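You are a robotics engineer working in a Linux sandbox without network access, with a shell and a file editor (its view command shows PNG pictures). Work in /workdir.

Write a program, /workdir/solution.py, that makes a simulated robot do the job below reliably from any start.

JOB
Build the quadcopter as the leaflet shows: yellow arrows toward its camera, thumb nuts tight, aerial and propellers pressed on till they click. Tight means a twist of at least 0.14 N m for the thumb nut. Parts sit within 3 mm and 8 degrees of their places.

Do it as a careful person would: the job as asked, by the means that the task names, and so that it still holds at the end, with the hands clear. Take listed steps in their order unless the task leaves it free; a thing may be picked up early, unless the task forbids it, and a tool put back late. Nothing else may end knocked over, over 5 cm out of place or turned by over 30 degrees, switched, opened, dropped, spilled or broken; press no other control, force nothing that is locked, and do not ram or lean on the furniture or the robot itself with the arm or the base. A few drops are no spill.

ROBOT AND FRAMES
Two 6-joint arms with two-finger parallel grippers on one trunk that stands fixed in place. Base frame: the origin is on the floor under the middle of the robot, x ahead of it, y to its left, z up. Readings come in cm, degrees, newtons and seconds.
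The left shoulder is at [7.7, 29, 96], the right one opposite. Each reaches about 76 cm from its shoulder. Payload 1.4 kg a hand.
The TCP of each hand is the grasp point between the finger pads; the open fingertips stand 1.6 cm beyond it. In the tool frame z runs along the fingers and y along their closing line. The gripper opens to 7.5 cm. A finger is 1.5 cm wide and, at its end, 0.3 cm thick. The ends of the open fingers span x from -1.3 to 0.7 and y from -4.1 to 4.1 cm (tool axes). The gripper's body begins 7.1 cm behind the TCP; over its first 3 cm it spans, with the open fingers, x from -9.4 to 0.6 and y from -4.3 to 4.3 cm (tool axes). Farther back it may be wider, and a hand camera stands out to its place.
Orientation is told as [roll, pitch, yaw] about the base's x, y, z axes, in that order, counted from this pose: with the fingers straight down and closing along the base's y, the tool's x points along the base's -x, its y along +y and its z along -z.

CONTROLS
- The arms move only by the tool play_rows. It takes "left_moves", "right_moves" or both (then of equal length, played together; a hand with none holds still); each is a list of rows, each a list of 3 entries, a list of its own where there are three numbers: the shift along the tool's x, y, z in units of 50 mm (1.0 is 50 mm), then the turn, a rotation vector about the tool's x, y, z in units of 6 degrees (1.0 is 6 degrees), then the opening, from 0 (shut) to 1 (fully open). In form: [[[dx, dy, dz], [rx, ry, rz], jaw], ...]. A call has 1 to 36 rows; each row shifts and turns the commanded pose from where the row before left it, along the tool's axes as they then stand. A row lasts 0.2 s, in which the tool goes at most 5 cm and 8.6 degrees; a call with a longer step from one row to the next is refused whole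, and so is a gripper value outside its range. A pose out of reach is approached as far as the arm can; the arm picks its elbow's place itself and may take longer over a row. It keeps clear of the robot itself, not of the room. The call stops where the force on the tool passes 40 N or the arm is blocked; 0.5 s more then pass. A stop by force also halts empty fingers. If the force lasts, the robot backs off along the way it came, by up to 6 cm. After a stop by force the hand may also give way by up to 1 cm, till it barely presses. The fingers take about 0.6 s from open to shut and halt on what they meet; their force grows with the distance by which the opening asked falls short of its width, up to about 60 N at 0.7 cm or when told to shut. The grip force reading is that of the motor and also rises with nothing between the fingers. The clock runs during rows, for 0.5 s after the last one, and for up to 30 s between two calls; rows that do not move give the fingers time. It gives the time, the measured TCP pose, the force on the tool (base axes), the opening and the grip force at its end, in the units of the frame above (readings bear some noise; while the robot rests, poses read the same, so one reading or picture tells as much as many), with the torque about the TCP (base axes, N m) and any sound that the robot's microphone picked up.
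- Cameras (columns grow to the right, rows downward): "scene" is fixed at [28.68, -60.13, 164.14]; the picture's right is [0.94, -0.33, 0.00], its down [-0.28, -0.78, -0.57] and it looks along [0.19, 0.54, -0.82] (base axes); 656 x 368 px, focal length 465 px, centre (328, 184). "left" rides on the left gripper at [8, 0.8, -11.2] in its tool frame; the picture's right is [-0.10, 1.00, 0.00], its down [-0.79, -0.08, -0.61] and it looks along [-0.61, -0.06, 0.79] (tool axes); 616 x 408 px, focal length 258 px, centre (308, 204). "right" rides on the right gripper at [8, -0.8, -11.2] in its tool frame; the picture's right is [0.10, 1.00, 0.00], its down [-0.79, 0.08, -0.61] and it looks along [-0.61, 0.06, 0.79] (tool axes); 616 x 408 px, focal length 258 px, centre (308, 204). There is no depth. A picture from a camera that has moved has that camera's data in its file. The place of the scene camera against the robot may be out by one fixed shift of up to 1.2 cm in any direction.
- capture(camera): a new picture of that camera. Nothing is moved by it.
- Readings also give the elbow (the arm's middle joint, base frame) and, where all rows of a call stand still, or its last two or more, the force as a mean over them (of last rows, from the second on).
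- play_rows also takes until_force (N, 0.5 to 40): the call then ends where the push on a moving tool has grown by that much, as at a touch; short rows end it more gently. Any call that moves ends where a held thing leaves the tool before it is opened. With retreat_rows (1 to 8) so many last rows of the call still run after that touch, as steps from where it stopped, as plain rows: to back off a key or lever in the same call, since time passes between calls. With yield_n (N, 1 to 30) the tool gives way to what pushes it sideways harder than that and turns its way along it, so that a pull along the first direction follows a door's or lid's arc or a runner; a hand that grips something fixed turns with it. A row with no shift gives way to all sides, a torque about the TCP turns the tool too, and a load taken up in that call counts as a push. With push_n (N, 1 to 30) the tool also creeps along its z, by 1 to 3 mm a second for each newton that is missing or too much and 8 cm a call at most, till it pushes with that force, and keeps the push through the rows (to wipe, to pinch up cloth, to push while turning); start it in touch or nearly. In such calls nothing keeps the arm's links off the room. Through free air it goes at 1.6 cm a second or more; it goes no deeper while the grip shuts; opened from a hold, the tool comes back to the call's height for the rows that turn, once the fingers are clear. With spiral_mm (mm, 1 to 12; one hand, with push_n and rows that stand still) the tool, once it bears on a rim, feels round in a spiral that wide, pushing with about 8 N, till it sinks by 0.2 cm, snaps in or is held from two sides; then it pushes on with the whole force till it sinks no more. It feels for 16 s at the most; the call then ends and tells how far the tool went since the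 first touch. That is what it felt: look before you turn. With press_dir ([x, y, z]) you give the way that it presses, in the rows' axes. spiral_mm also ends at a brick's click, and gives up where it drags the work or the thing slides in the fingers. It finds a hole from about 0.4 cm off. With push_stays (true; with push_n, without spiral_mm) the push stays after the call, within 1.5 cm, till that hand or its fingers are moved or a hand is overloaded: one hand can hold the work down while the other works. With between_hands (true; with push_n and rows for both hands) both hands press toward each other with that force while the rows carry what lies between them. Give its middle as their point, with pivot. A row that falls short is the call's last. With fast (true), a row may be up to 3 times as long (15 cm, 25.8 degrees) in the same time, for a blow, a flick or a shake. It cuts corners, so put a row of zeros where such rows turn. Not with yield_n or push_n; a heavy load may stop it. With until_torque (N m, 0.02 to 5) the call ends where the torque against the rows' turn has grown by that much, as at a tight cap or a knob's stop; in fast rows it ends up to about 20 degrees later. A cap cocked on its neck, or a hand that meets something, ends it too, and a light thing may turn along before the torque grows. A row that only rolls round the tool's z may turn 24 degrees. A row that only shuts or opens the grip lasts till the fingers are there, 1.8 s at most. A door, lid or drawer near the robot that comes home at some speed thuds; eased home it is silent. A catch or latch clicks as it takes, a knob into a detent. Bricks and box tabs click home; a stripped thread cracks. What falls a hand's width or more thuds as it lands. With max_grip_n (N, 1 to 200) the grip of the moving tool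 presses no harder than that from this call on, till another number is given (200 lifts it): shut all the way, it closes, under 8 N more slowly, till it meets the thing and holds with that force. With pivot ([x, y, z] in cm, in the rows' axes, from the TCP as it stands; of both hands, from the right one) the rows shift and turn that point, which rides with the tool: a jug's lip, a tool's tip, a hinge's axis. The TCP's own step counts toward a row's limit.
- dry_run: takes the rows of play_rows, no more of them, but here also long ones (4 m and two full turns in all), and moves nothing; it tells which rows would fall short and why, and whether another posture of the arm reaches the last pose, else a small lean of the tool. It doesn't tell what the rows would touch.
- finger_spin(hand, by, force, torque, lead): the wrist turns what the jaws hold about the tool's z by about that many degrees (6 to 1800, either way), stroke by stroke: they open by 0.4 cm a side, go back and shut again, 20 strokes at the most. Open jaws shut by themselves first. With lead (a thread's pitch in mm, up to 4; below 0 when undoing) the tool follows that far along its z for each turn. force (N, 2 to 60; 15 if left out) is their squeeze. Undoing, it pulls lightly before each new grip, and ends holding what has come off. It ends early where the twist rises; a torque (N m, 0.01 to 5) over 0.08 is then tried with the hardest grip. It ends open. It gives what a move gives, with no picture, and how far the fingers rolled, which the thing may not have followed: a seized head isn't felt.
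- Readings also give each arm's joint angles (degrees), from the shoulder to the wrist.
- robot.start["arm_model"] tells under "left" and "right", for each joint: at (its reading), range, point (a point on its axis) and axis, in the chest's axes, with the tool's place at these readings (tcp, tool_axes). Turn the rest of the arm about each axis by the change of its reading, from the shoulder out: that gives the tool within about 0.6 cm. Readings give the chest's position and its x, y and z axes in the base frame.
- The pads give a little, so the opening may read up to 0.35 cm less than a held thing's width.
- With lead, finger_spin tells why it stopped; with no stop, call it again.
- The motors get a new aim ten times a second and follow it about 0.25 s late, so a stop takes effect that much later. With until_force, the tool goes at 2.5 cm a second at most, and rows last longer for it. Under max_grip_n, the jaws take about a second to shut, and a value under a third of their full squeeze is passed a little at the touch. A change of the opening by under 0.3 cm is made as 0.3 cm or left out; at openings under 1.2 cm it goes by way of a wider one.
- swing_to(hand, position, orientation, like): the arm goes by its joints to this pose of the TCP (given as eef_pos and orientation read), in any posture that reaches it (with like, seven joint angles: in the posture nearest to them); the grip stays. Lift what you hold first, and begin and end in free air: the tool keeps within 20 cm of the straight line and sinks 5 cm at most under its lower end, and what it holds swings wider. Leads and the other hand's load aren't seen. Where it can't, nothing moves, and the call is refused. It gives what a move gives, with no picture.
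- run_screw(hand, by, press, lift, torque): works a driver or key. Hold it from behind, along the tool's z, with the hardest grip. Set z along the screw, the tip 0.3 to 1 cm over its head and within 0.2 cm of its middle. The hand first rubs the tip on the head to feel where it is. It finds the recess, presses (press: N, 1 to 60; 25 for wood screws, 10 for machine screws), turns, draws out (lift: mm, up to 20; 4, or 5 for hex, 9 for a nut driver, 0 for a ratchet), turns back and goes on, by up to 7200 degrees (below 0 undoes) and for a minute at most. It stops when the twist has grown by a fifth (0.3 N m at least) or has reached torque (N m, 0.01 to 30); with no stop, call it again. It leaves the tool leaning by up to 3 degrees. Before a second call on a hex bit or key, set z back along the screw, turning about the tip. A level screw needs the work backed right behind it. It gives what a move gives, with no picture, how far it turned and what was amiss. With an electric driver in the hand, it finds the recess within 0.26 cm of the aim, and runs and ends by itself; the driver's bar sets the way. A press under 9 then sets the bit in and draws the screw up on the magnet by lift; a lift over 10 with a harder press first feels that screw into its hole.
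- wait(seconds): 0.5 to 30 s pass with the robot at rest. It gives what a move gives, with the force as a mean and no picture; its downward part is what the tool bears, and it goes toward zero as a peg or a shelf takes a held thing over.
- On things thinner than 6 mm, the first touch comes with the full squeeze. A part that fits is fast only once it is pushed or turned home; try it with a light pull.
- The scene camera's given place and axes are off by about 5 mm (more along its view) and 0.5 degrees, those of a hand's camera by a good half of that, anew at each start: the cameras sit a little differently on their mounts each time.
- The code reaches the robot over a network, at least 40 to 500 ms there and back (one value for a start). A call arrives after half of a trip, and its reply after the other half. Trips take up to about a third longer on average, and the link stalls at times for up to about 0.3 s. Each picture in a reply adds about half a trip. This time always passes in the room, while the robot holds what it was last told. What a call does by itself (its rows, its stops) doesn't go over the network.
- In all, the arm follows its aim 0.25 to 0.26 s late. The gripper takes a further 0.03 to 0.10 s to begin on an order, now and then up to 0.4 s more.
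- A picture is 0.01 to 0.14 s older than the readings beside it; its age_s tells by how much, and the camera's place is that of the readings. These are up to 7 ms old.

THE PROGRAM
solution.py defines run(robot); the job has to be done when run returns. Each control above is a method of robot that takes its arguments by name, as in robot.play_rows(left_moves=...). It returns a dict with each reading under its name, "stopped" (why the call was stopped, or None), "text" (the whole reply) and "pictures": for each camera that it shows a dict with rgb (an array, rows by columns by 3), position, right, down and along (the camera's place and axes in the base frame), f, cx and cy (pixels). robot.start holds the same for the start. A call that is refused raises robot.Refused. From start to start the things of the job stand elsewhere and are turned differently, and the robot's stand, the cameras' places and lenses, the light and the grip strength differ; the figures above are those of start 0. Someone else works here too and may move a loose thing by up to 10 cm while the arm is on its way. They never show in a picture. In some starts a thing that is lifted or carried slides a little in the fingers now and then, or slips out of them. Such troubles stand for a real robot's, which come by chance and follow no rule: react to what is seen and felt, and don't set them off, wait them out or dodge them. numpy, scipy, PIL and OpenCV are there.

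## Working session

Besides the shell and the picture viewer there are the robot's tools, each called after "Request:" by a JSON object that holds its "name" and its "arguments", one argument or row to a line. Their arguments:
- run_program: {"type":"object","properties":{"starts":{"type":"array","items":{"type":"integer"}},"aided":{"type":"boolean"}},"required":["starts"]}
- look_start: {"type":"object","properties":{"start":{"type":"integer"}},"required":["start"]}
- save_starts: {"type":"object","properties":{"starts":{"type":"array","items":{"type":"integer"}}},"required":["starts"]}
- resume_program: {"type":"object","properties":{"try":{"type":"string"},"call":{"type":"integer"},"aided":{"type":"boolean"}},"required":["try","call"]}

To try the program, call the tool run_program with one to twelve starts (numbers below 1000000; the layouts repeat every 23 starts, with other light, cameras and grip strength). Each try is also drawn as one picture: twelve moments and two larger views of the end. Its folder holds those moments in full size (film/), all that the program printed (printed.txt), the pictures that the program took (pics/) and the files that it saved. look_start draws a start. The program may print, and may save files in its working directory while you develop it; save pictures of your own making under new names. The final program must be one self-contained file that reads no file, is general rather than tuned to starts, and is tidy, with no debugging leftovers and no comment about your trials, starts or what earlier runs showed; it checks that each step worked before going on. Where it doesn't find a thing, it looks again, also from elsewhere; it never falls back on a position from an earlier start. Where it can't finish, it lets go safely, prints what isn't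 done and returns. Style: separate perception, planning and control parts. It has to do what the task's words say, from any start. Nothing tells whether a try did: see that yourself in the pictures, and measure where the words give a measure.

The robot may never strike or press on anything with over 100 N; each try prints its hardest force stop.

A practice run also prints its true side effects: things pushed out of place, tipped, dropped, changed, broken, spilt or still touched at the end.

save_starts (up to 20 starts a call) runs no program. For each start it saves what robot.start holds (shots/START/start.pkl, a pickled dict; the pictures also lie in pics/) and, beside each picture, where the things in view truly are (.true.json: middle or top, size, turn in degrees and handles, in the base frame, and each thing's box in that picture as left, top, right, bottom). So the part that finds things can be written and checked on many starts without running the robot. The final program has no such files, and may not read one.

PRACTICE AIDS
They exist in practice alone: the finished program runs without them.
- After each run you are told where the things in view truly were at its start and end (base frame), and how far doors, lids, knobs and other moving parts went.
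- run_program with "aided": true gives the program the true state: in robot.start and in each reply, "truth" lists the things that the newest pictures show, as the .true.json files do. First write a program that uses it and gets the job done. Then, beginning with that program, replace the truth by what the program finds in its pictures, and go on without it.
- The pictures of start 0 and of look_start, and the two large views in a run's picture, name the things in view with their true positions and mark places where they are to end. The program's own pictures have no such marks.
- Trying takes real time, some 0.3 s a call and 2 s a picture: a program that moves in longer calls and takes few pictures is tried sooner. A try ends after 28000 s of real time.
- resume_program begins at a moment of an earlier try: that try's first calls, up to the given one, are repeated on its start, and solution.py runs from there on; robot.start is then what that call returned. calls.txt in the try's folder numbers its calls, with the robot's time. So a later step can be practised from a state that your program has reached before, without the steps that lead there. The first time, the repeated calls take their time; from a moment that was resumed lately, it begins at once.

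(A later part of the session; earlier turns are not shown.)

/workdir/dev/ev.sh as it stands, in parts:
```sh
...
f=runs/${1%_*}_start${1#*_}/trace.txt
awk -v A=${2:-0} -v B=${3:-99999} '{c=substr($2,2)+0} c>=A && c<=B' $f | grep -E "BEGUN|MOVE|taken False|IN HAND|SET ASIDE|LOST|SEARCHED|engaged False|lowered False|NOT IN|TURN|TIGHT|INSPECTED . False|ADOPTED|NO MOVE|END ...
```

Request:
{"name": "run_program", "arguments": {
  "starts": [47,48,49,50,51,52,53,54,55,56,57,58],
  "aided": true
}}

```text
start 47: the program ran to its end; ended at 237 s after 94 calls; force stops 0; side effects: none; picture: runs/020_start47/film.png
truly, at the start (base frame, cm): motor arm middle [52.7, 21.0, 77.0], turned -3.0 degrees; motor arm middle [61.4, 10.2, 77.0], turned -147.0 degrees; motor arm middle [41.7, 35.0, 77.7], turned -97.0 degrees; motor arm middle [55.0, 32.3, 77.7], turned -90.0 degrees; power board middle [68.8, -10.4, 75.8], turned 33.0 degrees; spacer middle [47.4, 5.7, 76.1], turned -92.0 degrees; spacer middle [39.6, 23.7, 76.1], turned 89.0 degrees; spacer middle [46.1, -8.8, 76.1], turned 40.0 degrees; spacer middle [42.1, 8.9, 76.1], turned -160.0 degrees; controller deck middle [74.7, -37.7, 76.4], turned 48.0 degrees; thumb nut middle [40.6, -2.8, 75.6], turned -81.0 degrees; thumb nut middle [45.8, -14.7, 75.6], turned -83.0 degrees; thumb nut middle [45.4, -2.6, 75.6], turned 160.0 degrees; thumb nut middle [43.2, -21.1, 75.6], turned 19.0 degrees; satellite aerial middle [71.7, 33.2, 76.2], turned 9.0 degrees; propeller middle [39.5, -39.0, 76.6], turned -90.0 degrees
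truly, at the end (base frame, cm): motor arm middle [52.7, 21.0, 77.0], turned -3.0 degrees; motor arm middle [61.4, 10.2, 77.0], turned -147.0 degrees; motor arm middle [41.7, 35.0, 77.7], turned -98.0 degrees; motor arm middle [55.0, 32.3, 77.7], turned -90.0 degrees; power board middle [68.8, -10.4, 75.8], turned 33.0 degrees; spacer middle [47.4, 5.7, 76.1], turned -92.0 degrees; spacer middle [46.1, -8.8, 76.1], turned 40.0 degrees; spacer middle [42.1, 8.9, 76.1], turned -161.0 degrees; controller deck middle [74.7, -37.7, 76.4], turned 48.0 degrees; thumb nut middle [40.6, -2.8, 75.6], turned -81.0 degrees; thumb nut middle [58.4, -6.1, 81.4], turned 167.0 degrees; thumb nut middle [45.4, -2.6, 75.6], turned 160.0 degrees; thumb nut middle [43.2, -21.1, 75.6], turned 19.0 degrees; satellite aerial middle [71.7, 33.2, 76.2], turned 9.0 degrees; propeller middle [39.5, -39.0, 76.6], turned -90.0 degrees; propeller middle [54.1, -19.5, 75.8], turned 177.0 degrees

start 48: the program ran to its end; ended at 209 s after 97 calls; force stops 0; side effects: none; picture: runs/020_start48/film.png
truly, at the start (base frame, cm): motor arm middle [49.8, 37.6, 77.7], turned -96.0 degrees; motor arm middle [65.3, 15.4, 77.0], turned -117.0 degrees; motor arm middle [41.0, 32.3, 77.7], turned -90.0 degrees; motor arm middle [56.3, 33.6, 77.7], turned -96.0 degrees; power board middle [66.4, -20.3, 76.3], turned 9.0 degrees; spacer middle [50.5, 22.8, 76.1], turned 156.0 degrees; spacer middle [56.6, 10.3, 76.1], turned -9.0 degrees; spacer middle [57.5, 15.7, 76.1], turned 38.0 degrees; spacer middle [44.4, 21.8, 76.1], turned -81.0 degrees; controller deck middle [66.0, -39.0, 77.2], turned -90.0 degrees; thumb nut middle [44.5, -9.6, 75.6], turned 167.0 degrees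; thumb nut middle [35.8, -27.4, 75.6], turned 77.0 degrees; thumb nut middle [46.6, -14.6, 75.6], turned -165.0 degrees; thumb nut middle [43.8, -5.7, 75.6], turned -48.0 degrees; satellite aerial middle [68.5, -1.5, 76.2], turned -12.0 degrees; propeller middle [45.0, -41.2, 75.8], turned -109.0 degrees
truly, at the end (base frame, cm): motor arm middle [49.8, 37.6, 77.7], turned -96.0 degrees; motor arm middle [65.3, 15.4, 77.0], turned -117.0 degrees; motor arm middle [41.0, 32.3, 77.7], turned -90.0 degrees; motor arm middle [56.3, 33.6, 77.7], turned -96.0 degrees; power board middle [66.4, -20.3, 76.3], turned 9.0 degrees; spacer middle [50.5, 22.8, 76.1], turned 156.0 degrees; spacer middle [56.6, 10.3, 76.1], turned -9.0 degrees; spacer middle [57.5, 15.7, 76.1], turned 38.0 degrees; spacer middle [44.4, 21.8, 76.1], turned -81.0 degrees; controller deck middle [66.0, -39.0, 77.2], turned -90.0 degrees; thumb nut middle [44.5, -9.6, 75.6], turned 167.0 degrees; thumb nut middle [35.8, -27.4, 75.6], turned 77.0 degrees; thumb nut middle [58.5, 0.0, 81.4], turned -136.0 degrees; thumb nut middle [43.8, -5.7, 75.6], turned -48.0 degrees; satellite aerial middle [68.5, -1.5, 76.2], turned -12.0 degrees; propeller middle [45.0, -41.2, 75.8], turned -109.0 degrees

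start 49: the program ran to its end; ended at 215 s after 95 calls; force stops 0; side effects: none; picture: runs/020_start49/film.png
truly, at the start (base frame, cm): motor arm middle [48.0, 27.3, 77.7], turned -90.0 degrees; motor arm middle [70.1, 6.5, 77.0], turned -60.0 degrees; motor arm middle [38.3, 30.9, 77.7], turned -104.0 degrees; motor arm middle [55.0, 27.3, 77.7], turned -90.0 degrees; power board middle [66.0, -31.5, 76.6], turned -90.0 degrees; spacer middle [36.4, 13.6, 76.1], turned -150.0 degrees; spacer middle [47.2, 2.7, 76.1], turned 81.0 degrees; spacer middle [42.9, -12.9, 76.1], turned 142.0 degrees; spacer middle [43.8, 16.2, 76.1], turned -76.0 degrees; controller deck middle [61.9, -19.2, 76.4], turned 156.0 degrees; thumb nut middle [38.0, -15.2, 75.6], turned -30.0 degrees; thumb nut middle [47.7, -16.0, 75.6], turned 44.0 degrees; thumb nut middle [44.3, -6.6, 75.6], turned -101.0 degrees; thumb nut middle [42.1, -26.6, 75.6], turned -54.0 degrees; satellite aerial middle [66.0, 18.3, 76.2], turned 160.0 degrees; propeller middle [37.5, -42.9, 75.8], turned -72.0 degrees
truly, at the end (base frame, cm): motor arm middle [48.0, 27.3, 77.7], turned -90.0 degrees; motor arm middle [70.1, 6.5, 77.0], turned -60.0 degrees; motor arm middle [55.0, 27.3, 77.7], turned -90.0 degrees; power board middle [66.0, -31.5, 76.6], turned -90.0 degrees; spacer middle [47.2, 2.7, 76.1], turned 81.0 degrees; spacer middle [42.9, -12.9, 76.1], turned 142.0 degrees; spacer middle [43.8, 16.2, 76.1], turned -76.0 degrees; controller deck middle [61.9, -19.2, 76.4], turned 156.0 degrees; thumb nut middle [38.0, -15.2, 75.6], turned -30.0 degrees; thumb nut middle [58.4, -4.0, 81.2], turned 179.0 degrees; thumb nut middle [44.3, -6.6, 75.6], turned -101.0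 degrees; thumb nut middle [42.1, -26.6, 75.6], turned -55.0 degrees; satellite aerial middle [66.0, 18.3, 76.2], turned 160.0 degrees; propeller middle [37.5, -42.9, 75.8], turned -72.0 degrees; propeller middle [50.5, -44.0, 76.6], turned -90.0 degrees; propeller middle [60.5, -45.7, 75.9], turned 38.0 degrees

start 50: the program ran to its end; ended at 238 s after 95 calls; force stops 0; side effects: none; picture: runs/020_start50/film.png
truly, at the start (base frame, cm): motor arm middle [68.4, 31.0, 76.9], turned -173.0 degrees; motor arm middle [60.7, 5.5, 77.0], turned -109.0 degrees; motor arm middle [41.0, 27.3, 77.7], turned -90.0 degrees; motor arm middle [55.0, 27.3, 77.7], turned -90.0 degrees; power board middle [68.9, -23.6, 75.8], turned 80.0 degrees; spacer middle [43.0, -12.7, 76.1], turned -70.0 degrees; spacer middle [47.8, 26.8, 76.1], turned 40.0 degrees; spacer middle [42.8, 12.0, 76.1], turned -107.0 degrees; spacer middle [46.9, 10.4, 76.1], turned 68.0 degrees; controller deck middle [68.3, -36.7, 77.2], turned -58.0 degrees; thumb nut middle [38.7, -16.2, 75.6], turned 73.0 degrees; thumb nut middle [54.6, -34.3, 75.6], turned -98.0 degrees; thumb nut middle [43.8, -25.8, 75.6], turned -175.0 degrees; thumb nut middle [36.1, -22.3, 75.6], turned 0.0 degrees; satellite aerial middle [69.0, 18.0, 76.2], turned 177.0 degrees; propeller middle [36.3, -43.0, 75.8], turned 89.0 degrees
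truly, at the end (base frame, cm): motor arm middle [68.4, 31.0, 76.9], turned -173.0 degrees; motor arm middle [60.7, 5.5, 77.0], turned -109.0 degrees; motor arm middle [41.0, 27.3, 77.7], turned -90.0 degrees; motor arm middle [55.0, 27.3, 77.7], turned -90.0 degrees; power board middle [68.9, -23.6, 75.8], turned 80.0 degrees; spacer middle [43.0, -12.7, 76.1], turned -70.0 degrees; spacer middle [47.8, 26.8, 76.1], turned 40.0 degrees; spacer middle [42.8, 12.0, 76.1], turned -107.0 degrees; spacer middle [46.9, 10.4, 76.1], turned 68.0 degrees; controller deck middle [68.3, -36.7, 77.2], turned -58.0 degrees; thumb nut middle [38.7, -16.2, 75.6], turned 73.0 degrees; thumb nut middle [52.5, -11.0, 81.3], turned 122.0 degrees; thumb nut middle [36.1, -22.3, 75.6], turned 0.0 degrees; satellite aerial middle [69.0, 18.0, 76.2], turned 177.0 degrees; propeller middle [36.3, -43.0, 75.8], turned 89.0 degrees; propeller middle [51.5, -19.9, 75.8], turned 23.0 degrees

start 51: the program ran to its end; ended at 220 s after 98 calls; force stops 0; side effects: none; picture: runs/020_start51/film.png
truly, at the start (base frame, cm): motor arm middle [48.0, 37.3, 77.7], turned -90.0 degrees; motor arm middle [66.6, 26.6, 77.0], turned -34.0 degrees; motor arm middle [40.4, 27.6, 77.0], turned -85.0 degrees; motor arm middle [57.8, 41.1, 77.7], turned -68.0 degrees; power board middle [68.6, -7.1, 75.8], turned 69.0 degrees; spacer middle [54.9, 26.5, 76.1], turned 2.0 degrees; spacer middle [37.3, 5.8, 76.1], turned -88.0 degrees; spacer middle [58.0, -6.8, 76.1], turned 142.0 degrees; spacer middle [47.4, 12.0, 76.1], turned 108.0 degrees; controller deck middle [66.0, -34.0, 77.2], turned -90.0 degrees; thumb nut middle [44.0, -8.2, 75.6], turned -169.0 degrees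; thumb nut middle [39.4, -21.5, 76.2], turned -148.0 degrees; thumb nut middle [35.8, -10.6, 75.6], turned -44.0 degrees; thumb nut middle [39.2, -2.3, 75.6], turned -68.0 degrees; satellite aerial middle [71.5, 39.3, 76.2], turned 103.0 degrees; propeller middle [39.5, -34.0, 76.6], turned -90.0 degrees
truly, at the end (base frame, cm): motor arm middle [48.0, 37.3, 77.7], turned -90.0 degrees; motor arm middle [66.6, 26.6, 77.0], turned -34.0 degrees; motor arm middle [40.4, 27.6, 77.0], turned -85.0 degrees; motor arm middle [57.8, 41.1, 77.7], turned -68.0 degrees; power board middle [68.6, -7.1, 75.8], turned 69.0 degrees; spacer middle [54.9, 26.5, 76.1], turned 2.0 degrees; spacer middle [58.0, -6.8, 76.1], turned 142.0 degrees; spacer middle [47.4, 12.0, 76.1], turned 108.0 degrees; thumb nut middle [44.0, -8.2, 75.6], turned -169.0 degrees; thumb nut middle [58.6, 5.0, 81.4], turned 128.0 degrees; thumb nut middle [35.8, -10.6, 75.6], turned -44.0 degrees; satellite aerial middle [71.5, 39.3, 76.2], turned 103.0 degrees; propeller middle [39.5, -34.0, 76.6], turned -90.0 degrees; propeller middle [47.1, -31.2, 75.8], turned 133.0 degrees; propeller middle [45.4, -13.3, 75.8], turned 6.0 degrees; quad frame plate middle [53.9, 2.0, 78.1], turned -91.0 degrees

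start 52: the program ran to its end; ended at 220 s after 95 calls; force stops 0; side effects: none; picture: runs/020_start52/film.png
truly, at the start (base frame, cm): motor arm middle [47.9, 22.7, 77.0], turned -89.0 degrees; motor arm middle [75.5, 23.4, 76.6], turned -154.0 degrees; motor arm middle [41.0, 27.3, 77.7], turned -90.0 degrees; motor arm middle [55.0, 27.3, 77.7], turned -90.0 degrees; power board middle [66.0, -31.5, 76.6], turned -90.0 degrees; spacer middle [52.2, 0.4, 76.1], turned 10.0 degrees; spacer middle [55.6, 0.8, 76.1], turned -43.0 degrees; spacer middle [53.8, 13.0, 75.6], turned 100.0 degrees; spacer middle [52.7, 18.4, 76.1], turned 152.0 degrees; controller deck middle [72.8, -44.1, 76.6], turned -104.0 degrees; thumb nut middle [36.6, -28.2, 75.6], turned 75.0 degrees; thumb nut middle [57.6, -43.2, 75.6], turned -141.0 degrees; thumb nut middle [43.9, -4.6, 75.6], turned 11.0 degrees; thumb nut middle [43.0, -0.4, 75.6], turned 51.0 degrees; satellite aerial middle [72.6, -2.3, 75.8], turned 7.0 degrees; propeller middle [57.1, -19.9, 75.8], turned -97.0 degrees
truly, at the end (base frame, cm): motor arm middle [47.9, 22.7, 77.0], turned -89.0 degrees; motor arm middle [75.5, 23.4, 76.6], turned -154.0 degrees; motor arm middle [41.0, 27.3, 77.7], turned -90.0 degrees; motor arm middle [55.0, 27.3, 77.7], turned -90.0 degrees; spacer middle [52.2, 0.4, 76.1], turned 10.0 degrees; spacer middle [55.6, 0.8, 76.1], turned -43.0 degrees; spacer middle [53.8, 13.0, 75.6], turned 100.0 degrees; spacer middle [52.7, 18.4, 76.1], turned 152.0 degrees; controller deck middle [72.9, -44.1, 76.6], turned -104.0 degrees; thumb nut middle [58.5, -5.0, 81.3], turned 12.0 degrees; thumb nut middle [43.9, -4.6, 75.6], turned 11.0 degrees; thumb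 nut middle [43.0, -0.4, 75.6], turned 51.0 degrees; satellite aerial middle [72.7, -2.2, 75.8], turned 7.0 degrees; propeller middle [57.1, -19.9, 75.8], turned -97.0 degrees; propeller middle [41.2, -41.0, 75.8], turned -2.0 degrees; propeller middle [47.5, -21.2, 75.8], turned 177.0 degrees

start 53: the program ran to its end; ended at 199 s after 93 calls; force stops 0; side effects: none; picture: runs/020_start53/film.png
truly, at the start (base frame, cm): motor arm middle [48.5, 34.1, 77.0], turned -79.0 degrees; motor arm middle [71.8, 33.5, 77.0], turned 107.0 degrees; motor arm middle [41.0, 37.3, 77.7], turned -90.0 degrees; motor arm middle [57.6, 16.1, 77.0], turned -106.0 degrees; power board middle [59.9, -10.9, 75.8], turned -78.0 degrees; spacer middle [40.9, 4.1, 76.1], turned 38.0 degrees; spacer middle [45.1, -2.0, 76.1], turned 32.0 degrees; spacer middle [45.8, 15.6, 76.1], turned -98.0 degrees; spacer middle [35.7, 17.0, 76.1], turned 83.0 degrees; controller deck middle [74.3, -30.8, 76.3], turned -5.0 degrees; thumb nut middle [53.6, -20.9, 75.6], turned 12.0 degrees; thumb nut middle [50.6, -11.4, 75.6], turned 128.0 degrees; thumb nut middle [52.0, -31.2, 75.6], turned 26.0 degrees; thumb nut middle [49.0, -21.6, 75.9], turned 17.0 degrees; satellite aerial middle [65.7, 7.9, 76.2], turned 121.0 degrees; propeller middle [41.6, -32.9, 75.8], turned 85.0 degrees
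truly, at the end (base frame, cm): power board middle [59.9, -10.9, 75.8], turned -78.0 degrees; spacer middle [40.9, 4.1, 76.1], turned 38.0 degrees; spacer middle [45.1, -2.0, 76.1], turned 32.0 degrees; spacer middle [45.8, 15.6, 76.1], turned -98.0 degrees; spacer middle [35.7, 17.0, 76.1], turned 83.0 degrees; controller deck middle [74.4, -30.8, 76.3], turned -5.0 degrees; thumb nut middle [53.6, -20.9, 75.6], turned 12.0 degrees; thumb nut middle [58.5, -1.0, 81.4], turned 152.0 degrees; thumb nut middle [52.0, -31.2, 75.6], turned 26.0 degrees; thumb nut middle [49.0, -21.6, 75.9], turned 17.0 degrees; satellite aerial middle [65.7, 7.9, 76.2], turned 121.0 degrees; propeller middle [41.6, -32.9, 75.8], turned 85.0 degrees; propeller middle [63.9, -35.8, 76.6], turned 85.0 degrees; propeller middle [37.1, -7.2, 75.8], turned -83.0 degrees; propeller middle [56.0, -34.0, 76.6], turned -90.0 degrees; quad frame plate middle [54.0, 2.0, 78.1], turned -90.0 degrees

start 54: the program ran to its end; ended at 231 s after 97 calls; force stops 0; side effects: none; picture: runs/020_start54/film.png
truly, at the start (base frame, cm): motor arm middle [49.7, 23.4, 77.0], turned 91.0 degrees; motor arm middle [67.2, 29.2, 77.0], turned -59.0 degrees; motor arm middle [36.5, 24.8, 77.0], turned -99.0 degrees; motor arm middle [55.0, 27.3, 77.7], turned -90.0 degrees; power board middle [67.0, -23.2, 75.8], turned -7.0 degrees; spacer middle [58.4, 7.2, 76.1], turned -161.0 degrees; spacer middle [42.8, 6.7, 76.1], turned -110.0 degrees; spacer middle [50.4, 2.1, 76.1], turned 23.0 degrees; spacer middle [44.4, 3.4, 76.1], turned 75.0 degrees; controller deck middle [64.3, -40.6, 77.1], turned -63.0 degrees; thumb nut middle [38.0, -14.7, 75.6], turned 101.0 degrees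; thumb nut middle [36.1, -6.4, 75.6], turned 76.0 degrees; thumb nut middle [37.2, -1.4, 75.6], turned -7.0 degrees; thumb nut middle [53.3, -14.8, 75.6], turned -78.0 degrees; satellite aerial middle [65.5, 10.5, 76.2], turned 105.0 degrees; propeller middle [39.5, -44.0, 76.6], turned -90.0 degrees
truly, at the end (base frame, cm): motor arm middle [49.7, 23.4, 77.0], turned 91.0 degrees; motor arm middle [67.2, 29.2, 77.0], turned -59.0 degrees; motor arm middle [36.5, 24.8, 77.0], turned -99.0 degrees; motor arm middle [55.0, 27.3, 77.7], turned -90.0 degrees; power board middle [67.0, -23.2, 75.8], turned -7.0 degrees; spacer middle [58.4, 7.2, 76.1], turned -161.0 degrees; spacer middle [42.8, 6.7, 76.1], turned -110.0 degrees; spacer middle [50.4, 2.1, 76.1], turned 23.0 degrees; spacer middle [44.4, 3.4, 76.1], turned 75.0 degrees; controller deck middle [64.3, -40.6, 77.1], turned -64.0 degrees; thumb nut middle [38.0, -14.7, 75.6], turned 101.0 degrees; thumb nut middle [58.4, -11.0, 81.4], turned -18.0 degrees; thumb nut middle [37.2, -1.4, 75.6], turned -7.0 degrees; thumb nut middle [53.3, -14.8, 75.6], turned -78.0 degrees; satellite aerial middle [65.5, 10.5, 76.2], turned 105.0 degrees; propeller middle [39.5, -44.0, 76.6], turned -90.0 degrees

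start 55: the program ran to its end; ended at 239 s after 99 calls; force stops 0; side effects: none; picture: runs/020_start55/film.png
truly, at the start (base frame, cm): motor arm middle [45.5, 42.6, 76.7], turned -89.0 degrees; motor arm middle [70.8, 31.4, 77.0], turned 80.0 degrees; motor arm middle [41.0, 37.3, 77.7], turned -90.0 degrees; motor arm middle [55.0, 37.3, 77.7], turned -90.0 degrees; power board middle [75.4, -32.4, 75.6], turned -129.0 degrees; spacer middle [38.8, 10.9, 76.1], turned 125.0 degrees; spacer middle [56.7, 12.9, 76.1], turned -60.0 degrees; spacer middle [42.1, 14.0, 76.1], turned 90.0 degrees; spacer middle [43.3, 0.1, 76.1], turned 116.0 degrees; controller deck middle [58.9, -11.1, 76.4], turned -10.0 degrees; thumb nut middle [47.5, -17.5, 75.6], turned 114.0 degrees; thumb nut middle [48.1, -5.3, 75.6], turned -19.0 degrees; thumb nut middle [35.8, -17.9, 75.6], turned 71.0 degrees; thumb nut middle [41.4, -9.8, 75.6], turned -138.0 degrees; satellite aerial middle [63.1, 33.8, 76.2], turned -50.0 degrees; propeller middle [36.9, -31.5, 75.8], turned 110.0 degrees
truly, at the end (base frame, cm): motor arm middle [45.5, 42.6, 76.7], turned -89.0 degrees; motor arm middle [70.8, 31.4, 77.0], turned 80.0 degrees; motor arm middle [41.0, 37.3, 77.7], turned -90.0 degrees; motor arm middle [55.0, 37.3, 77.7], turned -90.0 degrees; power board middle [75.4, -32.4, 75.6], turned -129.0 degrees; controller deck middle [58.9, -11.1, 76.4], turned -10.0 degrees; thumb nut middle [47.5, -17.5, 75.6], turned 114.0 degrees; thumb nut middle [58.6, -1.0, 81.4], turned 144.0 degrees; thumb nut middle [35.8, -17.9, 75.6], turned 71.0 degrees; thumb nut middle [41.4, -9.8, 75.6], turned -138.0 degrees; satellite aerial middle [63.1, 33.8,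 76.2], turned -50.0 degrees; propeller middle [36.9, -31.5, 75.8], turned 110.0 degrees; propeller middle [48.6, -33.5, 75.8], turned 86.0 degrees; propeller middle [45.0, -34.0, 76.6], turned -90.0 degrees; propeller middle [57.5, -29.2, 75.8], turned -93.0 degrees; quad frame plate middle [54.0, 2.0, 78.1], turned -90.0 degrees

start 56: the program ran to its end; ended at 205 s after 99 calls; force stops 0; side effects: none; picture: runs/020_start56/film.png
truly, at the start (base frame, cm): motor arm middle [43.4, 45.9, 77.0], turned 61.0 degrees; motor arm middle [62.0, 47.3, 77.7], turned -90.0 degrees; motor arm middle [44.5, 25.2, 77.0], turned 178.0 degrees; motor arm middle [54.7, 49.2, 77.7], turned -87.0 degrees; power board middle [68.6, -9.2, 76.6], turned -55.0 degrees; spacer middle [45.1, 14.3, 76.1], turned 138.0 degrees; spacer middle [38.0, 4.7, 76.1], turned 154.0 degrees; spacer middle [36.6, 30.3, 76.1], turned 105.0 degrees; spacer middle [57.7, 37.4, 76.1], turned 107.0 degrees; controller deck middle [68.7, -24.5, 77.2], turned 51.0 degrees; thumb nut middle [39.4, -2.2, 75.6], turned -61.0 degrees; thumb nut middle [41.0, -18.5, 75.6], turned -1.0 degrees; thumb nut middle [41.3, -25.1, 75.6], turned 120.0 degrees; thumb nut middle [57.9, 2.5, 75.6], turned -120.0 degrees; satellite aerial middle [68.8, 44.6, 76.2], turned -161.0 degrees; propeller middle [35.9, -22.6, 75.8], turned -87.0 degrees
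truly, at the end (base frame, cm): motor arm middle [43.4, 45.9, 77.0], turned 61.0 degrees; motor arm middle [62.0, 47.3, 77.7], turned -90.0 degrees; motor arm middle [44.5, 25.2, 77.0], turned 178.0 degrees; motor arm middle [54.7, 49.2, 77.7], turned -87.0 degrees; power board middle [68.6, -9.1, 76.6], turned -55.0 degrees; controller deck middle [68.7, -24.5, 77.2], turned 51.0 degrees; thumb nut middle [58.5, 9.0, 81.4], turned -14.0 degrees; thumb nut middle [41.0, -18.5, 75.6], turned -1.0 degrees; thumb nut middle [41.3, -25.1, 75.6], turned 120.0 degrees; thumb nut middle [57.9, 2.5, 75.6], turned -120.0 degrees; satellite aerial middle [68.8, 44.6, 76.2], turned -161.0 degrees; propeller middle [35.9, -22.6, 75.8], turned -87.0 degrees; propeller middle [49.5, -20.5, 75.8], turned 72.0 degrees; propeller middle [46.5, -1.6, 75.8], turned -74.0 degrees; propeller middle [57.9, -12.9, 75.8], turned 61.0 degrees; quad frame plate middle [53.9, 12.0, 78.1], turned -90.0 degrees

start 57: the program ran to its end; ended at 228 s after 94 calls; force stops 0; side effects: none; picture: runs/020_start57/film.png
truly, at the start (base frame, cm): motor arm middle [47.4, 39.3, 77.7], turned -92.0 degrees; motor arm middle [71.3, 38.3, 76.6], turned 171.0 degrees; motor arm middle [36.5, 29.4, 76.1], turned -62.0 degrees; motor arm middle [55.0, 37.3, 77.7], turned -90.0 degrees; power board middle [65.2, -17.6, 76.4], turned 11.0 degrees; spacer middle [46.6, -7.4, 76.1], turned 74.0 degrees; spacer middle [54.3, -7.6, 76.1], turned 171.0 degrees; spacer middle [57.8, 8.7, 76.1], turned -166.0 degrees; spacer middle [50.5, 18.8, 76.1], turned -20.0 degrees; controller deck middle [68.2, -3.1, 76.4], turned 149.0 degrees; thumb nut middle [57.6, -18.2, 75.6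], turned -50.0 degrees; thumb nut middle [44.0, 4.3, 75.6], turned 156.0 degrees; thumb nut middle [40.5, -19.8, 75.6], turned -99.0 degrees; thumb nut middle [47.2, -14.3, 75.6], turned -105.0 degrees; satellite aerial middle [68.5, 10.4, 76.2], turned -132.0 degrees; propeller middle [39.5, -34.0, 76.6], turned -90.0 degrees
truly, at the end (base frame, cm): motor arm middle [47.4, 39.3, 77.7], turned -92.0 degrees; motor arm middle [71.3, 38.3, 76.6], turned 171.0 degrees; motor arm middle [36.4, 29.4, 76.1], turned -61.0 degrees; motor arm middle [55.0, 37.3, 77.7], turned -90.0 degrees; power board middle [65.2, -17.6, 76.4], turned 11.0 degrees; spacer middle [46.6, -7.4, 76.1], turned 74.0 degrees; spacer middle [54.3, -7.6, 76.1], turned 171.0 degrees; spacer middle [57.8, 8.7, 76.1], turned -166.0 degrees; controller deck middle [68.2, -3.1, 76.4], turned 149.0 degrees; thumb nut middle [57.6, -18.2, 75.6], turned -50.0 degrees; thumb nut middle [58.4, -1.0, 81.4], turned 48.0 degrees; thumb nut middle [40.5, -19.8, 75.6], turned -99.0 degrees; thumb nut middle [47.2, -14.3, 75.6], turned -105.0 degrees; satellite aerial middle [68.5, 10.4, 76.2], turned -132.0 degrees; propeller middle [39.5, -34.0, 76.6], turned -90.0 degrees; propeller middle [50.5, -34.0, 76.6], turned -90.0 degrees

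start 58: the program ran to its end; ended at 207 s after 101 calls; force stops 0; side effects: none; picture: runs/020_start58/film.png
truly, at the start (base frame, cm): motor arm middle [48.3, 38.4, 77.0], turned -87.0 degrees; motor arm middle [72.1, 35.2, 76.6], turned -166.0 degrees; motor arm middle [48.3, 18.1, 77.0], turned -16.0 degrees; motor arm middle [55.0, 42.3, 77.7], turned -90.0 degrees; power board middle [67.0, 3.9, 75.8], turned -49.0 degrees; spacer middle [66.6, 44.8, 76.1], turned 9.0 degrees; spacer middle [44.0, 11.4, 76.1], turned -161.0 degrees; spacer middle [48.1, -2.6, 76.1], turned -27.0 degrees; spacer middle [52.7, -3.6, 76.1], turned 158.0 degrees; controller deck middle [70.3, -10.8, 76.9], turned -95.0 degrees; thumb nut middle [36.7, 10.6, 75.6], turned -143.0 degrees; thumb nut middle [44.9, -25.3, 75.6], turned 101.0 degrees; thumb nut middle [37.3, 6.4, 75.6], turned -110.0 degrees; thumb nut middle [36.9, -17.2, 75.6], turned 89.0 degrees; satellite aerial middle [71.9, 18.2, 76.2], turned 18.0 degrees; propeller middle [39.5, -29.0, 76.6], turned -90.0 degrees
truly, at the end (base frame, cm): motor arm middle [48.3, 38.4, 77.0], turned -87.0 degrees; motor arm middle [72.1, 35.2, 76.6], turned -166.0 degrees; motor arm middle [48.3, 18.1, 77.0], turned -16.0 degrees; motor arm middle [55.0, 42.3, 77.7], turned -90.0 degrees; power board middle [67.0, 3.9, 75.8], turned -49.0 degrees; spacer middle [66.6, 44.8, 76.1], turned 9.0 degrees; spacer middle [44.0, 11.4, 76.1], turned -161.0 degrees; spacer middle [52.7, -3.6, 76.1], turned 158.0 degrees; controller deck middle [70.3, -10.8, 76.9], turned -94.0 degrees; thumb nut middle [36.7, 10.6, 75.6], turned -143.0 degrees; thumb nut middle [44.9, -25.3, 75.6], turned 101.0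 degrees; thumb nut middle [58.5, 10.0, 81.4], turned 85.0 degrees; thumb nut middle [36.9, -17.2, 75.6], turned 89.0 degrees; satellite aerial middle [72.0, 18.2, 76.2], turned 18.0 degrees; propeller middle [39.5, -29.0, 76.6], turned -90.0 degrees; propeller middle [50.5, -29.0, 76.6], turned -90.0 degrees
```

```bash
cd /workdir && for s in 47 48 49 50 51 52 53 54 55 56 57 58; do echo "== $s"; grep -E "TRUTH" runs/020_start$s/trace.txt | cut -c1-110 | awk '{$1="";print}' | tr '\n' ';' | sed 's/TRUTH//g; s/np.float64//g' | cut -c1-900; echo; done; grep -E "ratchet" runs/020_start47/trace.txt | cut -c1-150
```

```text
== 47
 #67  first 0 0 [(-9.0, 81.0, 58.5, -6.1)]; #69  A2 96 3 [(-98.0, 81.0, 58.4, -6.2)]; #71  A2 96 3 [(176.0, 81.0, 58.4, -6.1)]; #73  B2 96 3 [(110.0, 81.0, 58.4, -6.1)]; #75  B2 96 3 [(28.0, 80.9, 58.4, -6.1)]; #77  C2 72 3 [(-42.0, 80.9, 58.4, -6.1)]; #79  C2 72 3 [(-111.0, 80.9, 58.4, -6.1)]; #81  A0 96 3 [(160.0, 80.9, 58.4, -6.1)]; #83  A0 96 3 [(70.0, 80.8, 58.4, -6.2)]; #85  B0 96 3 [(3.0, 80.9, 58.4, -6.1)]; #87  B0 96 3 [(-57.0, 80.8, 58.4, -6.1)]; #89  C0 72 3 [(-124.0, 80.8, 58.4, -6.2)]; #91  C0 72 3 [(168.0, 80.8, 58.3, -6.2)];

== 48
 #70  first 0 0 [(-150.0, 81.0, 58.5, 0.0)]; #72  A2 96 4 [(118.0, 81.0, 58.6, 0.0)]; #74  A2 96 4 [(33.0, 80.9, 58.5, 0.0)]; #76  B2 96 4 [(-49.0, 81.0, 58.5, 0.0)]; #78  B2 96 4 [(-125.0, 80.9, 58.5, 0.0)]; #80  C2 96 4 [(139.0, 80.9, 58.5, 0.0)]; #82  C2 96 4 [(43.0, 80.9, 58.5, 0.0)]; #84  A0 96 4 [(-48.0, 80.8, 58.6, 0.0)]; #86  A0 96 4 [(-135.0, 80.8, 58.6, 0.0)]; #88  B0 96 4 [(138.0, 80.8, 58.6, 0.0)]; #90  B0 96 4 [(55.0, 80.8, 58.5, 0.1)]; #92  C0 96 4 [(-41.0, 80.8, 58.5, 0.0)]; #94  C0 96 4 [(-136.0, 80.7, 58.6, 0.1)];

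== 49
 #68  first 0 0 [(22.0, 81.0, 58.5, -5.0)]; #70  A2 120 5 [(-95.0, 81.0, 58.5, -5.0)]; #72  A2 120 5 [(151.0, 81.0, 58.4, -5.0)]; #74  B2 120 5 [(46.0, 81.0, 58.5, -5.1)]; #76  B2 120 5 [(-51.0, 80.9, 58.5, -5.0)]; #78  C2 80 5 [(-129.0, 81.0, 58.4, -5.0)]; #80  C2 80 5 [(153.0, 80.9, 58.4, -5.0)]; #82  A0 120 5 [(37.0, 80.9, 58.4, -5.0)]; #84  A0 120 5 [(-78.0, 80.9, 58.4, -5.0)]; #86  B0 120 5 [(-143.0, 80.5, 58.5, -4.3)]; #88  B0 120 5 [(-152.0, 80.4, 58.5, -4.1)]; #90  C0 80 5 [(-166.0, 80.4, 58.4, -4.0)]; #92  C0 80 5 [(-179.0, 80.4, 58.4, -4.0)];

== 50
 #68  first 0 0 [(-117.0, 81.0, 52.5, -11.0)]; #70  A2 120 5 [(126.0, 80.9, 52.4, -11.0)]; #72  A2 120 5 [(9.0, 80.9, 52.4, -11.0)]; #74  B2 120 5 [(-96.0, 80.9, 52.5, -11.0)]; #76  B2 120 5 [(164.0, 80.9, 52.5, -11.0)]; #78  C2 80 5 [(84.0, 80.9, 52.4, -11.1)]; #80  C2 80 5 [(4.0, 80.8, 52.4, -11.0)]; #82  A0 120 5 [(-112.0, 80.8, 52.5, -11.1)]; #84  A0 120 5 [(129.0, 80.8, 52.5, -11.0)]; #86  B0 120 5 [(25.0, 80.8, 52.5, -11.1)]; #88  B0 120 5 [(-79.0, 80.7, 52.6, -11.1)]; #90  C0 80 5 [(-159.0, 80.7, 52.5, -11.1)]; #92  C0 80 5 [(121.0, 80.7, 52.5, -11.0)];

== 51
 #70  first 0 0 [(178.0, 81.0, 58.6, 5.0)]; #72  A2 96 3 [(85.0, 81.0, 58.6, 4.9)]; #74  A2 96 3 [(-5.0, 81.0, 58.6, 4.9)]; #76  B2 96 3 [(-79.0, 80.9, 58.7, 5.0)]; #78  B2 96 3 [(-143.0, 80.9, 58.7, 5.0)]; #80  C2 72 3 [(147.0, 80.9, 58.6, 5.0)]; #82  C2 72 3 [(78.0, 80.9, 58.6, 4.9)]; #84  A0 96 3 [(-10.0, 80.9, 58.7, 4.9)]; #86  A0 96 3 [(-101.0, 80.9, 58.6, 4.9)]; #88  B0 96 3 [(-92.0, 80.8, 58.5, 5.0)]; #91  B0 96 3 [(-92.0, 80.8, 58.5, 5.0)]; #93  C0 72 3 [(-162.0, 80.9, 58.6, 4.9)]; #95  C0 72 3 [(128.0, 80.8, 58.6, 4.9)];

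== 52
 #68  first 0 0 [(122.0, 81.0, 58.5, -5.0)]; #70  A2 120 5 [(4.0, 81.0, 58.6, -5.0)]; #72  A2 120 5 [(-113.0, 80.9, 58.6, -5.0)]; #74  B2 120 5 [(144.0, 80.9, 58.5, -5.0)]; #76  B2 120 5 [(38.0, 80.9, 58.5, -5.0)]; #78  C2 80 5 [(-42.0, 80.9, 58.5, -5.0)]; #80  C2 80 5 [(-120.0, 80.8, 58.5, -5.0)]; #82  A0 120 5 [(126.0, 80.9, 58.5, -5.1)]; #84  A0 120 5 [(11.0, 80.8, 58.5, -5.0)]; #86  B0 120 5 [(-89.0, 80.8, 58.5, -5.0)]; #88  B0 120 5 [(169.0, 80.8, 58.5, -5.0)]; #90  C0 80 5 [(91.0, 80.8, 58.5, -5.0)]; #92  C0 80 5 [(12.0, 80.7, 58.5, -4.9)];

== 53
 #66  first 0 0 [(125.0, 81.0, 58.4, -1.0)]; #68  A2 96 4 [(33.0, 81.0, 58.5, -1.1)]; #70  A2 96 4 [(-59.0, 81.0, 58.5, -1.0)]; #72  B2 96 4 [(-129.0, 80.9, 58.5, -1.0)]; #74  B2 96 4 [(148.0, 80.9, 58.5, -1.1)]; #76  C2 96 4 [(54.0, 80.9, 58.5, -1.1)]; #78  C2 96 4 [(-40.0, 80.9, 58.5, -1.1)]; #80  A0 96 4 [(-131.0, 80.8, 58.5, -1.1)]; #82  A0 96 4 [(139.0, 80.8, 58.5, -1.0)]; #84  B0 96 4 [(56.0, 80.8, 58.5, -1.1)]; #86  B0 96 4 [(-24.0, 80.8, 58.4, -1.0)]; #88  C0 96 4 [(-116.0, 80.8, 58.5, -1.1)]; #90  C0 96 4 [(152.0, 80.8, 58.5, -1.0)];

== 54
 #70  first 0 0 [(115.0, 81.0, 58.4, -11.0)]; #72  A2 96 2 [(26.0, 81.0, 58.4, -11.0)]; #74  A2 96 2 [(-65.0, 81.0, 58.4, -11.0)]; #76  B2 96 2 [(-125.0, 81.0, 58.4, -11.0)]; #78  B2 96 2 [(177.0, 81.0, 58.4, -11.0)]; #80  C2 64 2 [(115.0, 80.9, 58.4, -11.0)]; #82  C2 64 2 [(54.0, 80.9, 58.4, -11.0)]; #84  A0 96 2 [(-38.0, 80.9, 58.4, -11.0)]; #86  A0 96 2 [(-127.0, 80.9, 58.4, -11.1)]; #88  B0 96 2 [(173.0, 80.9, 58.4, -11.0)]; #90  B0 96 2 [(105.0, 80.9, 58.4, -11.0)]; #92  C0 64 2 [(44.0, 80.8, 58.4, -11.0)]; #94  C0 64 2 [(-18.0, 80.8, 58.4, -11.1)];

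== 55
 #72  first 0 0 [(-20.0, 81.0, 58.5, -1.0)]; #74  A2 96 3 [(-111.0, 81.0, 58.5, -1.0)]; #76  A2 96 3 [(160.0, 81.0, 58.5, -1.0)]; #78  B2 96 3 [(90.0, 80.9, 58.5, -1.0)]; #80  B2 96 3 [(16.0, 80.9, 58.5, -1.0)]; #82  C2 72 3 [(-52.0, 80.9, 58.5, -1.0)]; #84  C2 72 3 [(-122.0, 80.9, 58.5, -1.1)]; #86  A0 96 3 [(147.0, 80.9, 58.5, -1.0)]; #88  A0 96 3 [(58.0, 80.8, 58.5, -1.1)]; #90  B0 96 3 [(-9.0, 80.8, 58.5, -1.0)]; #92  B0 96 3 [(-79.0, 80.8, 58.6, -1.1)]; #94  C0 72 3 [(-148.0, 80.8, 58.6, -1.1)]; #96  C0 72 3 [(143.0, 80.8, 58.5, -1.1)];

== 56
 #71  first 0 0 [(-92.0, 81.0, 58.5, 9.0)]; #73  A2 120 5 [(153.0, 81.0, 58.5, 9.0)]; #75  A2 120 5 [(38.0, 81.0, 58.4, 9.0)]; #77  B2 120 5 [(-64.0, 80.9, 58.5, 9.0)]; #79  B2 120 5 [(-159.0, 80.9, 58.5, 9.0)]; #81  C2 80 5 [(124.0, 80.9, 58.4, 9.0)]; #83  C2 80 5 [(45.0, 80.9, 58.4, 9.0)]; #85  A0 120 5 [(-75.0, 80.8, 58.4, 9.0)]; #87  A0 120 5 [(-171.0, 80.9, 58.4, 9.0)]; #89  B0 120 5 [(99.0, 80.8, 58.4, 9.0)]; #91  B0 120 5 [(56.0, 80.8, 58.5, 9.1)]; #93  C0 80 5 [(-23.0, 80.8, 58.4, 9.0)]; #96  C0 80 5 [(-7.0, 80.6, 59.3, 9.1)];

== 57
 #67  first 0 0 [(145.0, 81.0, 58.5, -1.0)]; #69  A2 96 3 [(54.0, 81.0, 58.4, -1.1)]; #71  A2 96 3 [(-37.0, 81.0, 58.5, -1.0)]; #73  B2 96 3 [(-102.0, 80.9, 58.4, -1.0)]; #75  B2 96 3 [(-173.0, 80.9, 58.5, -1.0)]; #77  C2 72 3 [(117.0, 80.9, 58.4, -1.0)]; #79  C2 72 3 [(54.0, 80.9, 58.5, -1.1)]; #81  A0 96 3 [(-37.0, 80.9, 58.5, -1.1)]; #83  A0 96 3 [(-119.0, 80.9, 58.4, -1.1)]; #85  B0 96 3 [(156.0, 80.9, 58.5, -1.0)]; #87  B0 96 3 [(108.0, 80.8, 58.5, -1.0)]; #89  C0 72 3 [(62.0, 80.8, 58.5, -0.9)]; #91  C0 72 3 [(49.0, 80.8, 58.5, -0.9)];

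== 58
 #74  first 0 0 [(-62.0, 81.0, 58.4, 10.0)]; #76  A2 96 3 [(-153.0, 81.0, 58.6, 10.0)]; #78  A2 96 3 [(119.0, 80.9, 58.6, 10.0)]; #80  B2 96 3 [(41.0, 80.9, 58.6, 10.0)]; #82  B2 96 3 [(-33.0, 80.9, 58.6, 10.0)]; #84  C2 72 3 [(-102.0, 80.9, 58.6, 10.0)]; #86  C2 72 3 [(-171.0, 80.9, 58.6, 10.0)]; #88  A0 96 3 [(98.0, 80.9, 58.5, 9.9)]; #90  A0 96 3 [(8.0, 80.8, 58.6, 10.0)]; #92  B0 96 3 [(-63.0, 80.8, 58.6, 9.9)]; #94  B0 96 3 [(-133.0, 80.8, 58.6, 10.1)]; #96  C0 72 3 [(155.0, 80.8, 58.6, 10.0)]; #98  C0 72 3 [(85.0, 80.8, 58.6, 10.0)];

 138.0 #68 ratchet 0.07 w 1.97 [ 1.2 -0.8 0.2 -0.5 -0.2 -0. ] F [ 1.4 -0.4 0.5] 30.8 
 145.7 #70 ratchet 0.03 w 1.95 [-0.3 -1. -2.4 0. -0.2 -0.1] F [-10.5 6. -0.3] 31.8 
 154.3 #72 ratchet 0.07 w 1.95 [-0.1 -0.1 -2.8 -0. -0.1 0.3] F [-4.3 2.7 0. ] 27.2 
 163.8 #74 ratchet 0.07 w 1.99 [-0.9 -2.5 -1.8 -0.2 -0.3 0.2] F [-9.2 6.5 0.8] 35.2 
 172.6 #76 ratchet 0.03 w 1.95 [-0.1 0.1 -1.5 -0.1 -0.3 0.2] F [-4.7 2.8 0.1] 30.7 
 181.2 #78 ratchet 0.02 w 1.95 [-1.3 0.2 -2.7 -0.1 -0.1 0.5] F [-9.6 5.8 0.6] 29.6 
 189.0 #80 ratchet 0.05 w 1.95 [ 0.2 -0.5 -4.1 0.1 -0.3 0.5] F [-4.7 3.3 0. ] 55.1 
 196.8 #82 ratchet 0.03 w 1.91 [-0.2 -0.1 -3. 0.1 -0.2 0.4] F [-2.9 0.9 0. ] 55.1 
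 205.8 #84 ratchet 0.04 w 1.95 [-0. 1.6 -4.8 0.3 -0.3 0.6] F [ 4.3 -2.3 -0.8] 54.6 
 214.7 #86 ratchet 0.08 w 1.95 [-0.5 2.5 -6.4 0.5 0.1 0.5] F [-5.5 2.4 0.2] 54.9 
 223.5 #88 ratchet 0.04 w 1.95 [-2. 0.2 -4.5 0.2 -0.2 0.7] F [-0.8 -0.1 0.6] 54.6 
 232.3 #90 ratchet 0.05 w 1.93 [-2.5 0.3 -5.3 0.2 -0.3 0.5] F [-2.2 1.8 0.7] 54.7 
```

```bash
cd /workdir && cat src/70_control.py
```

```text
# ==================================================================================== control: arms

class Dropped(Exception):
    """The part that a hand held has left its fingers."""


def twist_between(a, b):
    """The shift and the rotation vector from pose a to pose b, in the base frame."""
    return np.r_[b[:3, 3] - a[:3, 3], rotvec(b[:3, :3] @ a[:3, :3].T)]


def twisted(at, twist):
    return pose(Rotation.from_rotvec(twist[3:]).as_matrix() @ at[:3, :3], at[:3, 3] + twist[:3])


class Hand:
    """One arm: its newest readings, what it was last told, and the part that it holds.

    Each joint stays behind its command by its friction, in the sense of its last turn, and by its sag.
    """
    FRICTION = rad([0.06, 0.42, 0.1, 0.1, 0.12, 0.09])

    def __init__(self, start, side):
        self.side, self.chain, self.opening, self.stance = side, Chain(start, side), FULL_OPENING, None
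        self.take(start)
        self.command, self.sag = self.stance.read, np.zeros(6)
        self.held = self.grip = self.held_width = None

    @property
    def tool(self):
        return self.stance.tool

    @property
    def part_pose(self):
        return self.tool @ self.held.pose

    def take(self, reply):
        side, fix = self.side, self.stance.fix if self.stance else np.eye(4)
        self.stance = Stance(self.chain, read_pose(reply, side), read_joints(reply, side), reply[side + "_width"], fix)
        self.twist = reply[side + "_moment"][2]
        self.readings = [reply[side + name] for name in ("_eef_pos", "_orientation", "_joint angles")]

    def hold_belief(self):
        """That the held part lies between the pads as it was gripped, but may have slid a little along them."""
        return self.held.belief((0.2, 0.05, 0.2), (1.2, min(self.held.shape.radius, 4), 1.2), inverse(self.grip))

    def within_reach(self, route):
        """The route, halted where it would leave the arm's reach."""
        reached = np.minimum.accumulate(self.chain.room(route @ inverse(self.stance.fix)) > -0.1).sum()
        return route[np.minimum(np.arange(len(route)), max(reached - 1, 0))]

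    def commands_for(self, route):
        """The poses to tell the arm so that its tool truly follows the route."""
        return self.chain.command_for(self.chain.reachable(route @ inverse(self.stance.fix)))

    def led(self, route, forces=0.0, aslant=False):
        """The commands for a route that make up for sag and friction, and press the held part down with these forces."""
        commands = self.commands_for(route)
        joints, sense, senses = self.chain.solve(commands)[0], np.zeros(6), []
        for step in np.diff(joints, axis=0, prepend=[self.chain.solve(self.stance.read)[0]]):
            sense = np.clip(sense + step / (0.2 * self.FRICTION), -1, 1)
            senses.append(sense)
        ahead = joints + self.sag + np.array(senses) * self.FRICTION
        if self.held:
            ahead += np.reshape(forces, (-1, 1)) * self.chain.lead(joints, self.held.pose[:3, 3], aslant)
        return self._turned(commands, joints, self.chain.within_limits(ahead, rad(0.4), rad(7)))

    def _turned(self, poses, joints, other_joints):
        return self.chain.forward(other_joints)[0] @ inverse(self.chain.forward(joints)[0]) @ poses

    def strays(self):
        """Whether the tool rests farther from its command than sag and friction account for."""
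        miss = offset(self.command, self.stance.read)
        return norm(miss[:3]) > 2 or norm(miss[3:]) > rad(3)

    def learn(self, before, commands):
        """Takes in how far the joints have come to rest from where a free move should have left them."""
        expected = self.chain.solve(before)[0]
        for joints in self.chain.solve(np.array(commands))[0] - self.sag:
            expected = np.clip(expected, joints - self.FRICTION, joints + self.FRICTION)
        self.sag += 0.75 * np.clip(expected - self.chain.solve(self.stance.read)[0], -rad(1.5), rad(1.5))


class Rig:
    """Sends rows to both hands, takes pictures and keeps the readings."""
    ROWS = 36

    def __init__(self, robot):
        self.robot, self.heard = robot, ""
        self.hands = [Hand(robot.start, side) for side in SIDES]

    def hand(self, side):
        return self.hands[SIDES.index(side)]

    def other(self, hand):
        return self.hands[hand is self.hands[0]]

    def play(self, moves, free=False, **options):
        """Plays lists of (commanded pose, opening) for one hand or both; tells why it was stopped, if it was."""
        before = {hand: hand.stance.read for hand in moves}
        rows = {hand.side: self._rows(hand, steps) for hand, steps in moves.items()}
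        count = max(map(len, rows.values()))
        for own in rows.values():
            own += [[[0, 0, 0], [0, 0, 0], own[-1][2]]] * (count - len(own))
        size = math.ceil(count / math.ceil(count / self.ROWS))
        told = ""
        for first in range(0, count, size):
            reply = self.robot.play_rows(**{side + "_moves": own[first:first + size] for side, own in rows.items()}, **options)
            self._take(reply, moves)
            if reply["stopped"]:
                for hand in [] if "until_torque" in options else moves:
                    self.regain(hand)
                return reply["stopped"]
            told += reply["text"]
        for hand, steps in moves.items():
            if f"{hand.side} hand out of reach" in told:
                self.regain(hand)
            elif free and not hand.strays():
                hand.learn(before[hand], [command for command, _ in steps])
        return None

    def regain(self, hand):
        """Ends any doubt about a hand's command by sending the arm to where it is."""
        position, orientation, joints = hand.readings
        hand.command = hand.stance.read
        with contextlib.suppress(self.robot.Refused):
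            self._take(self.robot.swing_to(hand=hand.side, position=position, orientation=orientation, like=joints), [hand])

    def _take(self, reply, moving):
        self.heard += str(reply.get("heard", ""))
        for hand in self.hands:
            hand.take(reply)
            if hand in moving and reply["stopped"]:
                hand.command = hand.stance.read
        for hand in self.hands:
            if hand.held and hand.stance.width < (0.15 if "left the tool" in str(reply["stopped"]) else 0.4 * hand.held_width - 0.1):
                raise Dropped(hand)

    @staticmethod
    def _rows(hand, steps):
        rows = []
        for target, opening in steps:
            way = offset(hand.command, target)
            for command in blend(hand.command, target, max(1, math.ceil(max(norm(way[:3]) / 4.9, norm(way[3:]) / rad(8.5))))):
                step = offset(hand.command, command)
                rows.append([(step[:3] / 5).tolist(), (step[3:] / rad(6)).tolist(), float(min(opening / FULL_OPENING, 1))])
                hand.command, hand.opening = command, opening
        return rows

    def follow(self, routes):
        """Moves hands along routes through free air, each to end with its opening; tells whether all went well."""
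        moves = {}
        for hand, (route, opening) in routes.items():
            hand.stance.fix = np.eye(4)
            commands = hand.commands_for(route)
            moves[hand] = [(command, hand.opening if k < 2 else opening) for k, command in enumerate([*commands, commands[-1]])]
        if self.play(moves, free=True):
            return False
        astray = [hand for hand in moves if hand.strays()]
        for hand in astray:
            self.regain(hand)
        return not astray

    def trace(self, hand, route, opening=None, free=False, **options):
        """Leads a hand along a short route, a pose a row; given an opening, the fingers go there first."""
        first = [] if opening is None else [(hand.command, opening)]
        opening = hand.opening if opening is None else opening
        return self.play({hand: first + [(command, opening) for command in hand.led(np.array(route))]}, free, **options)

    def glide(self, hand, target, speed=0.8, free=True):
        """Moves a hand straight to a near target, by up to so many cm a row and easing out."""
        way = twist_between(hand.tool, target)
        count = math.ceil(max(norm(way[:3]), 12 * norm(way[3:])) / speed + 1.2)
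        shares = 1 - (1 - np.arange(1, count + 1) / count) ** 1.6
        return self.trace(hand, [twisted(hand.tool, share * way) for share in shares], free=free)

    def settle(self, hand, target, level=0.06, height=0.12, tries=4):
        """Glides to a target till the readings put the TCP that near to it; tells whether they do."""
        for attempt in range(tries + 1):
            miss = twist_between(hand.tool, target)
            if norm(miss[:2]) < level and abs(miss[2]) < height and norm(miss[3:]) < rad(0.6):
                return True
            if attempt == tries or self.glide(hand, target):
                return False

    def press(self, hand, poses, forces, aslant=False):
        """Takes the held part through these poses while it presses down with these forces."""
        return self.play({hand: [(command, 0) for command in hand.led(np.array(poses) @ inverse(hand.held.pose), forces, aslant)]})

    def ratchet(self, hand, tools, count, opening, squeeze):
        """Takes a hand from the last of these poses back to the first with one opening and on with the other, so many times."""
        route = np.array([*tools[-2::-1], tools[0], *tools[1:], tools[-1]] * count)
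        return self.play({hand: list(zip(hand.led(route), np.tile(np.repeat([opening, squeeze], len(tools)), count)))})

    def regrip(self, hand, tools, opening):
        """Opens a hand that is at one of these poses, takes it back through them to the first, and shuts it."""
        nearest = np.argmin(angle_between(tools[:, :3, 1], hand.tool[:3, 1]))
        self.trace(hand, tools[nearest::-1], opening, free=True)
        self.shut(hand, rows=1)

    def shut(self, hand, gently=False, rows=4):
        self.play({hand: [(hand.command, 0)] * rows}, max_grip_n=20 if gently else 200)

    def open(self, hand, opening):
        self.play({hand: [(hand.command, opening)]})

    def look(self, *hands):
        stances = {hand.side: hand.stance for hand in self.hands}
        return [View(self.robot.capture(camera=hand.side)["pictures"][hand.side], hand.side, stances) for hand in hands]
```

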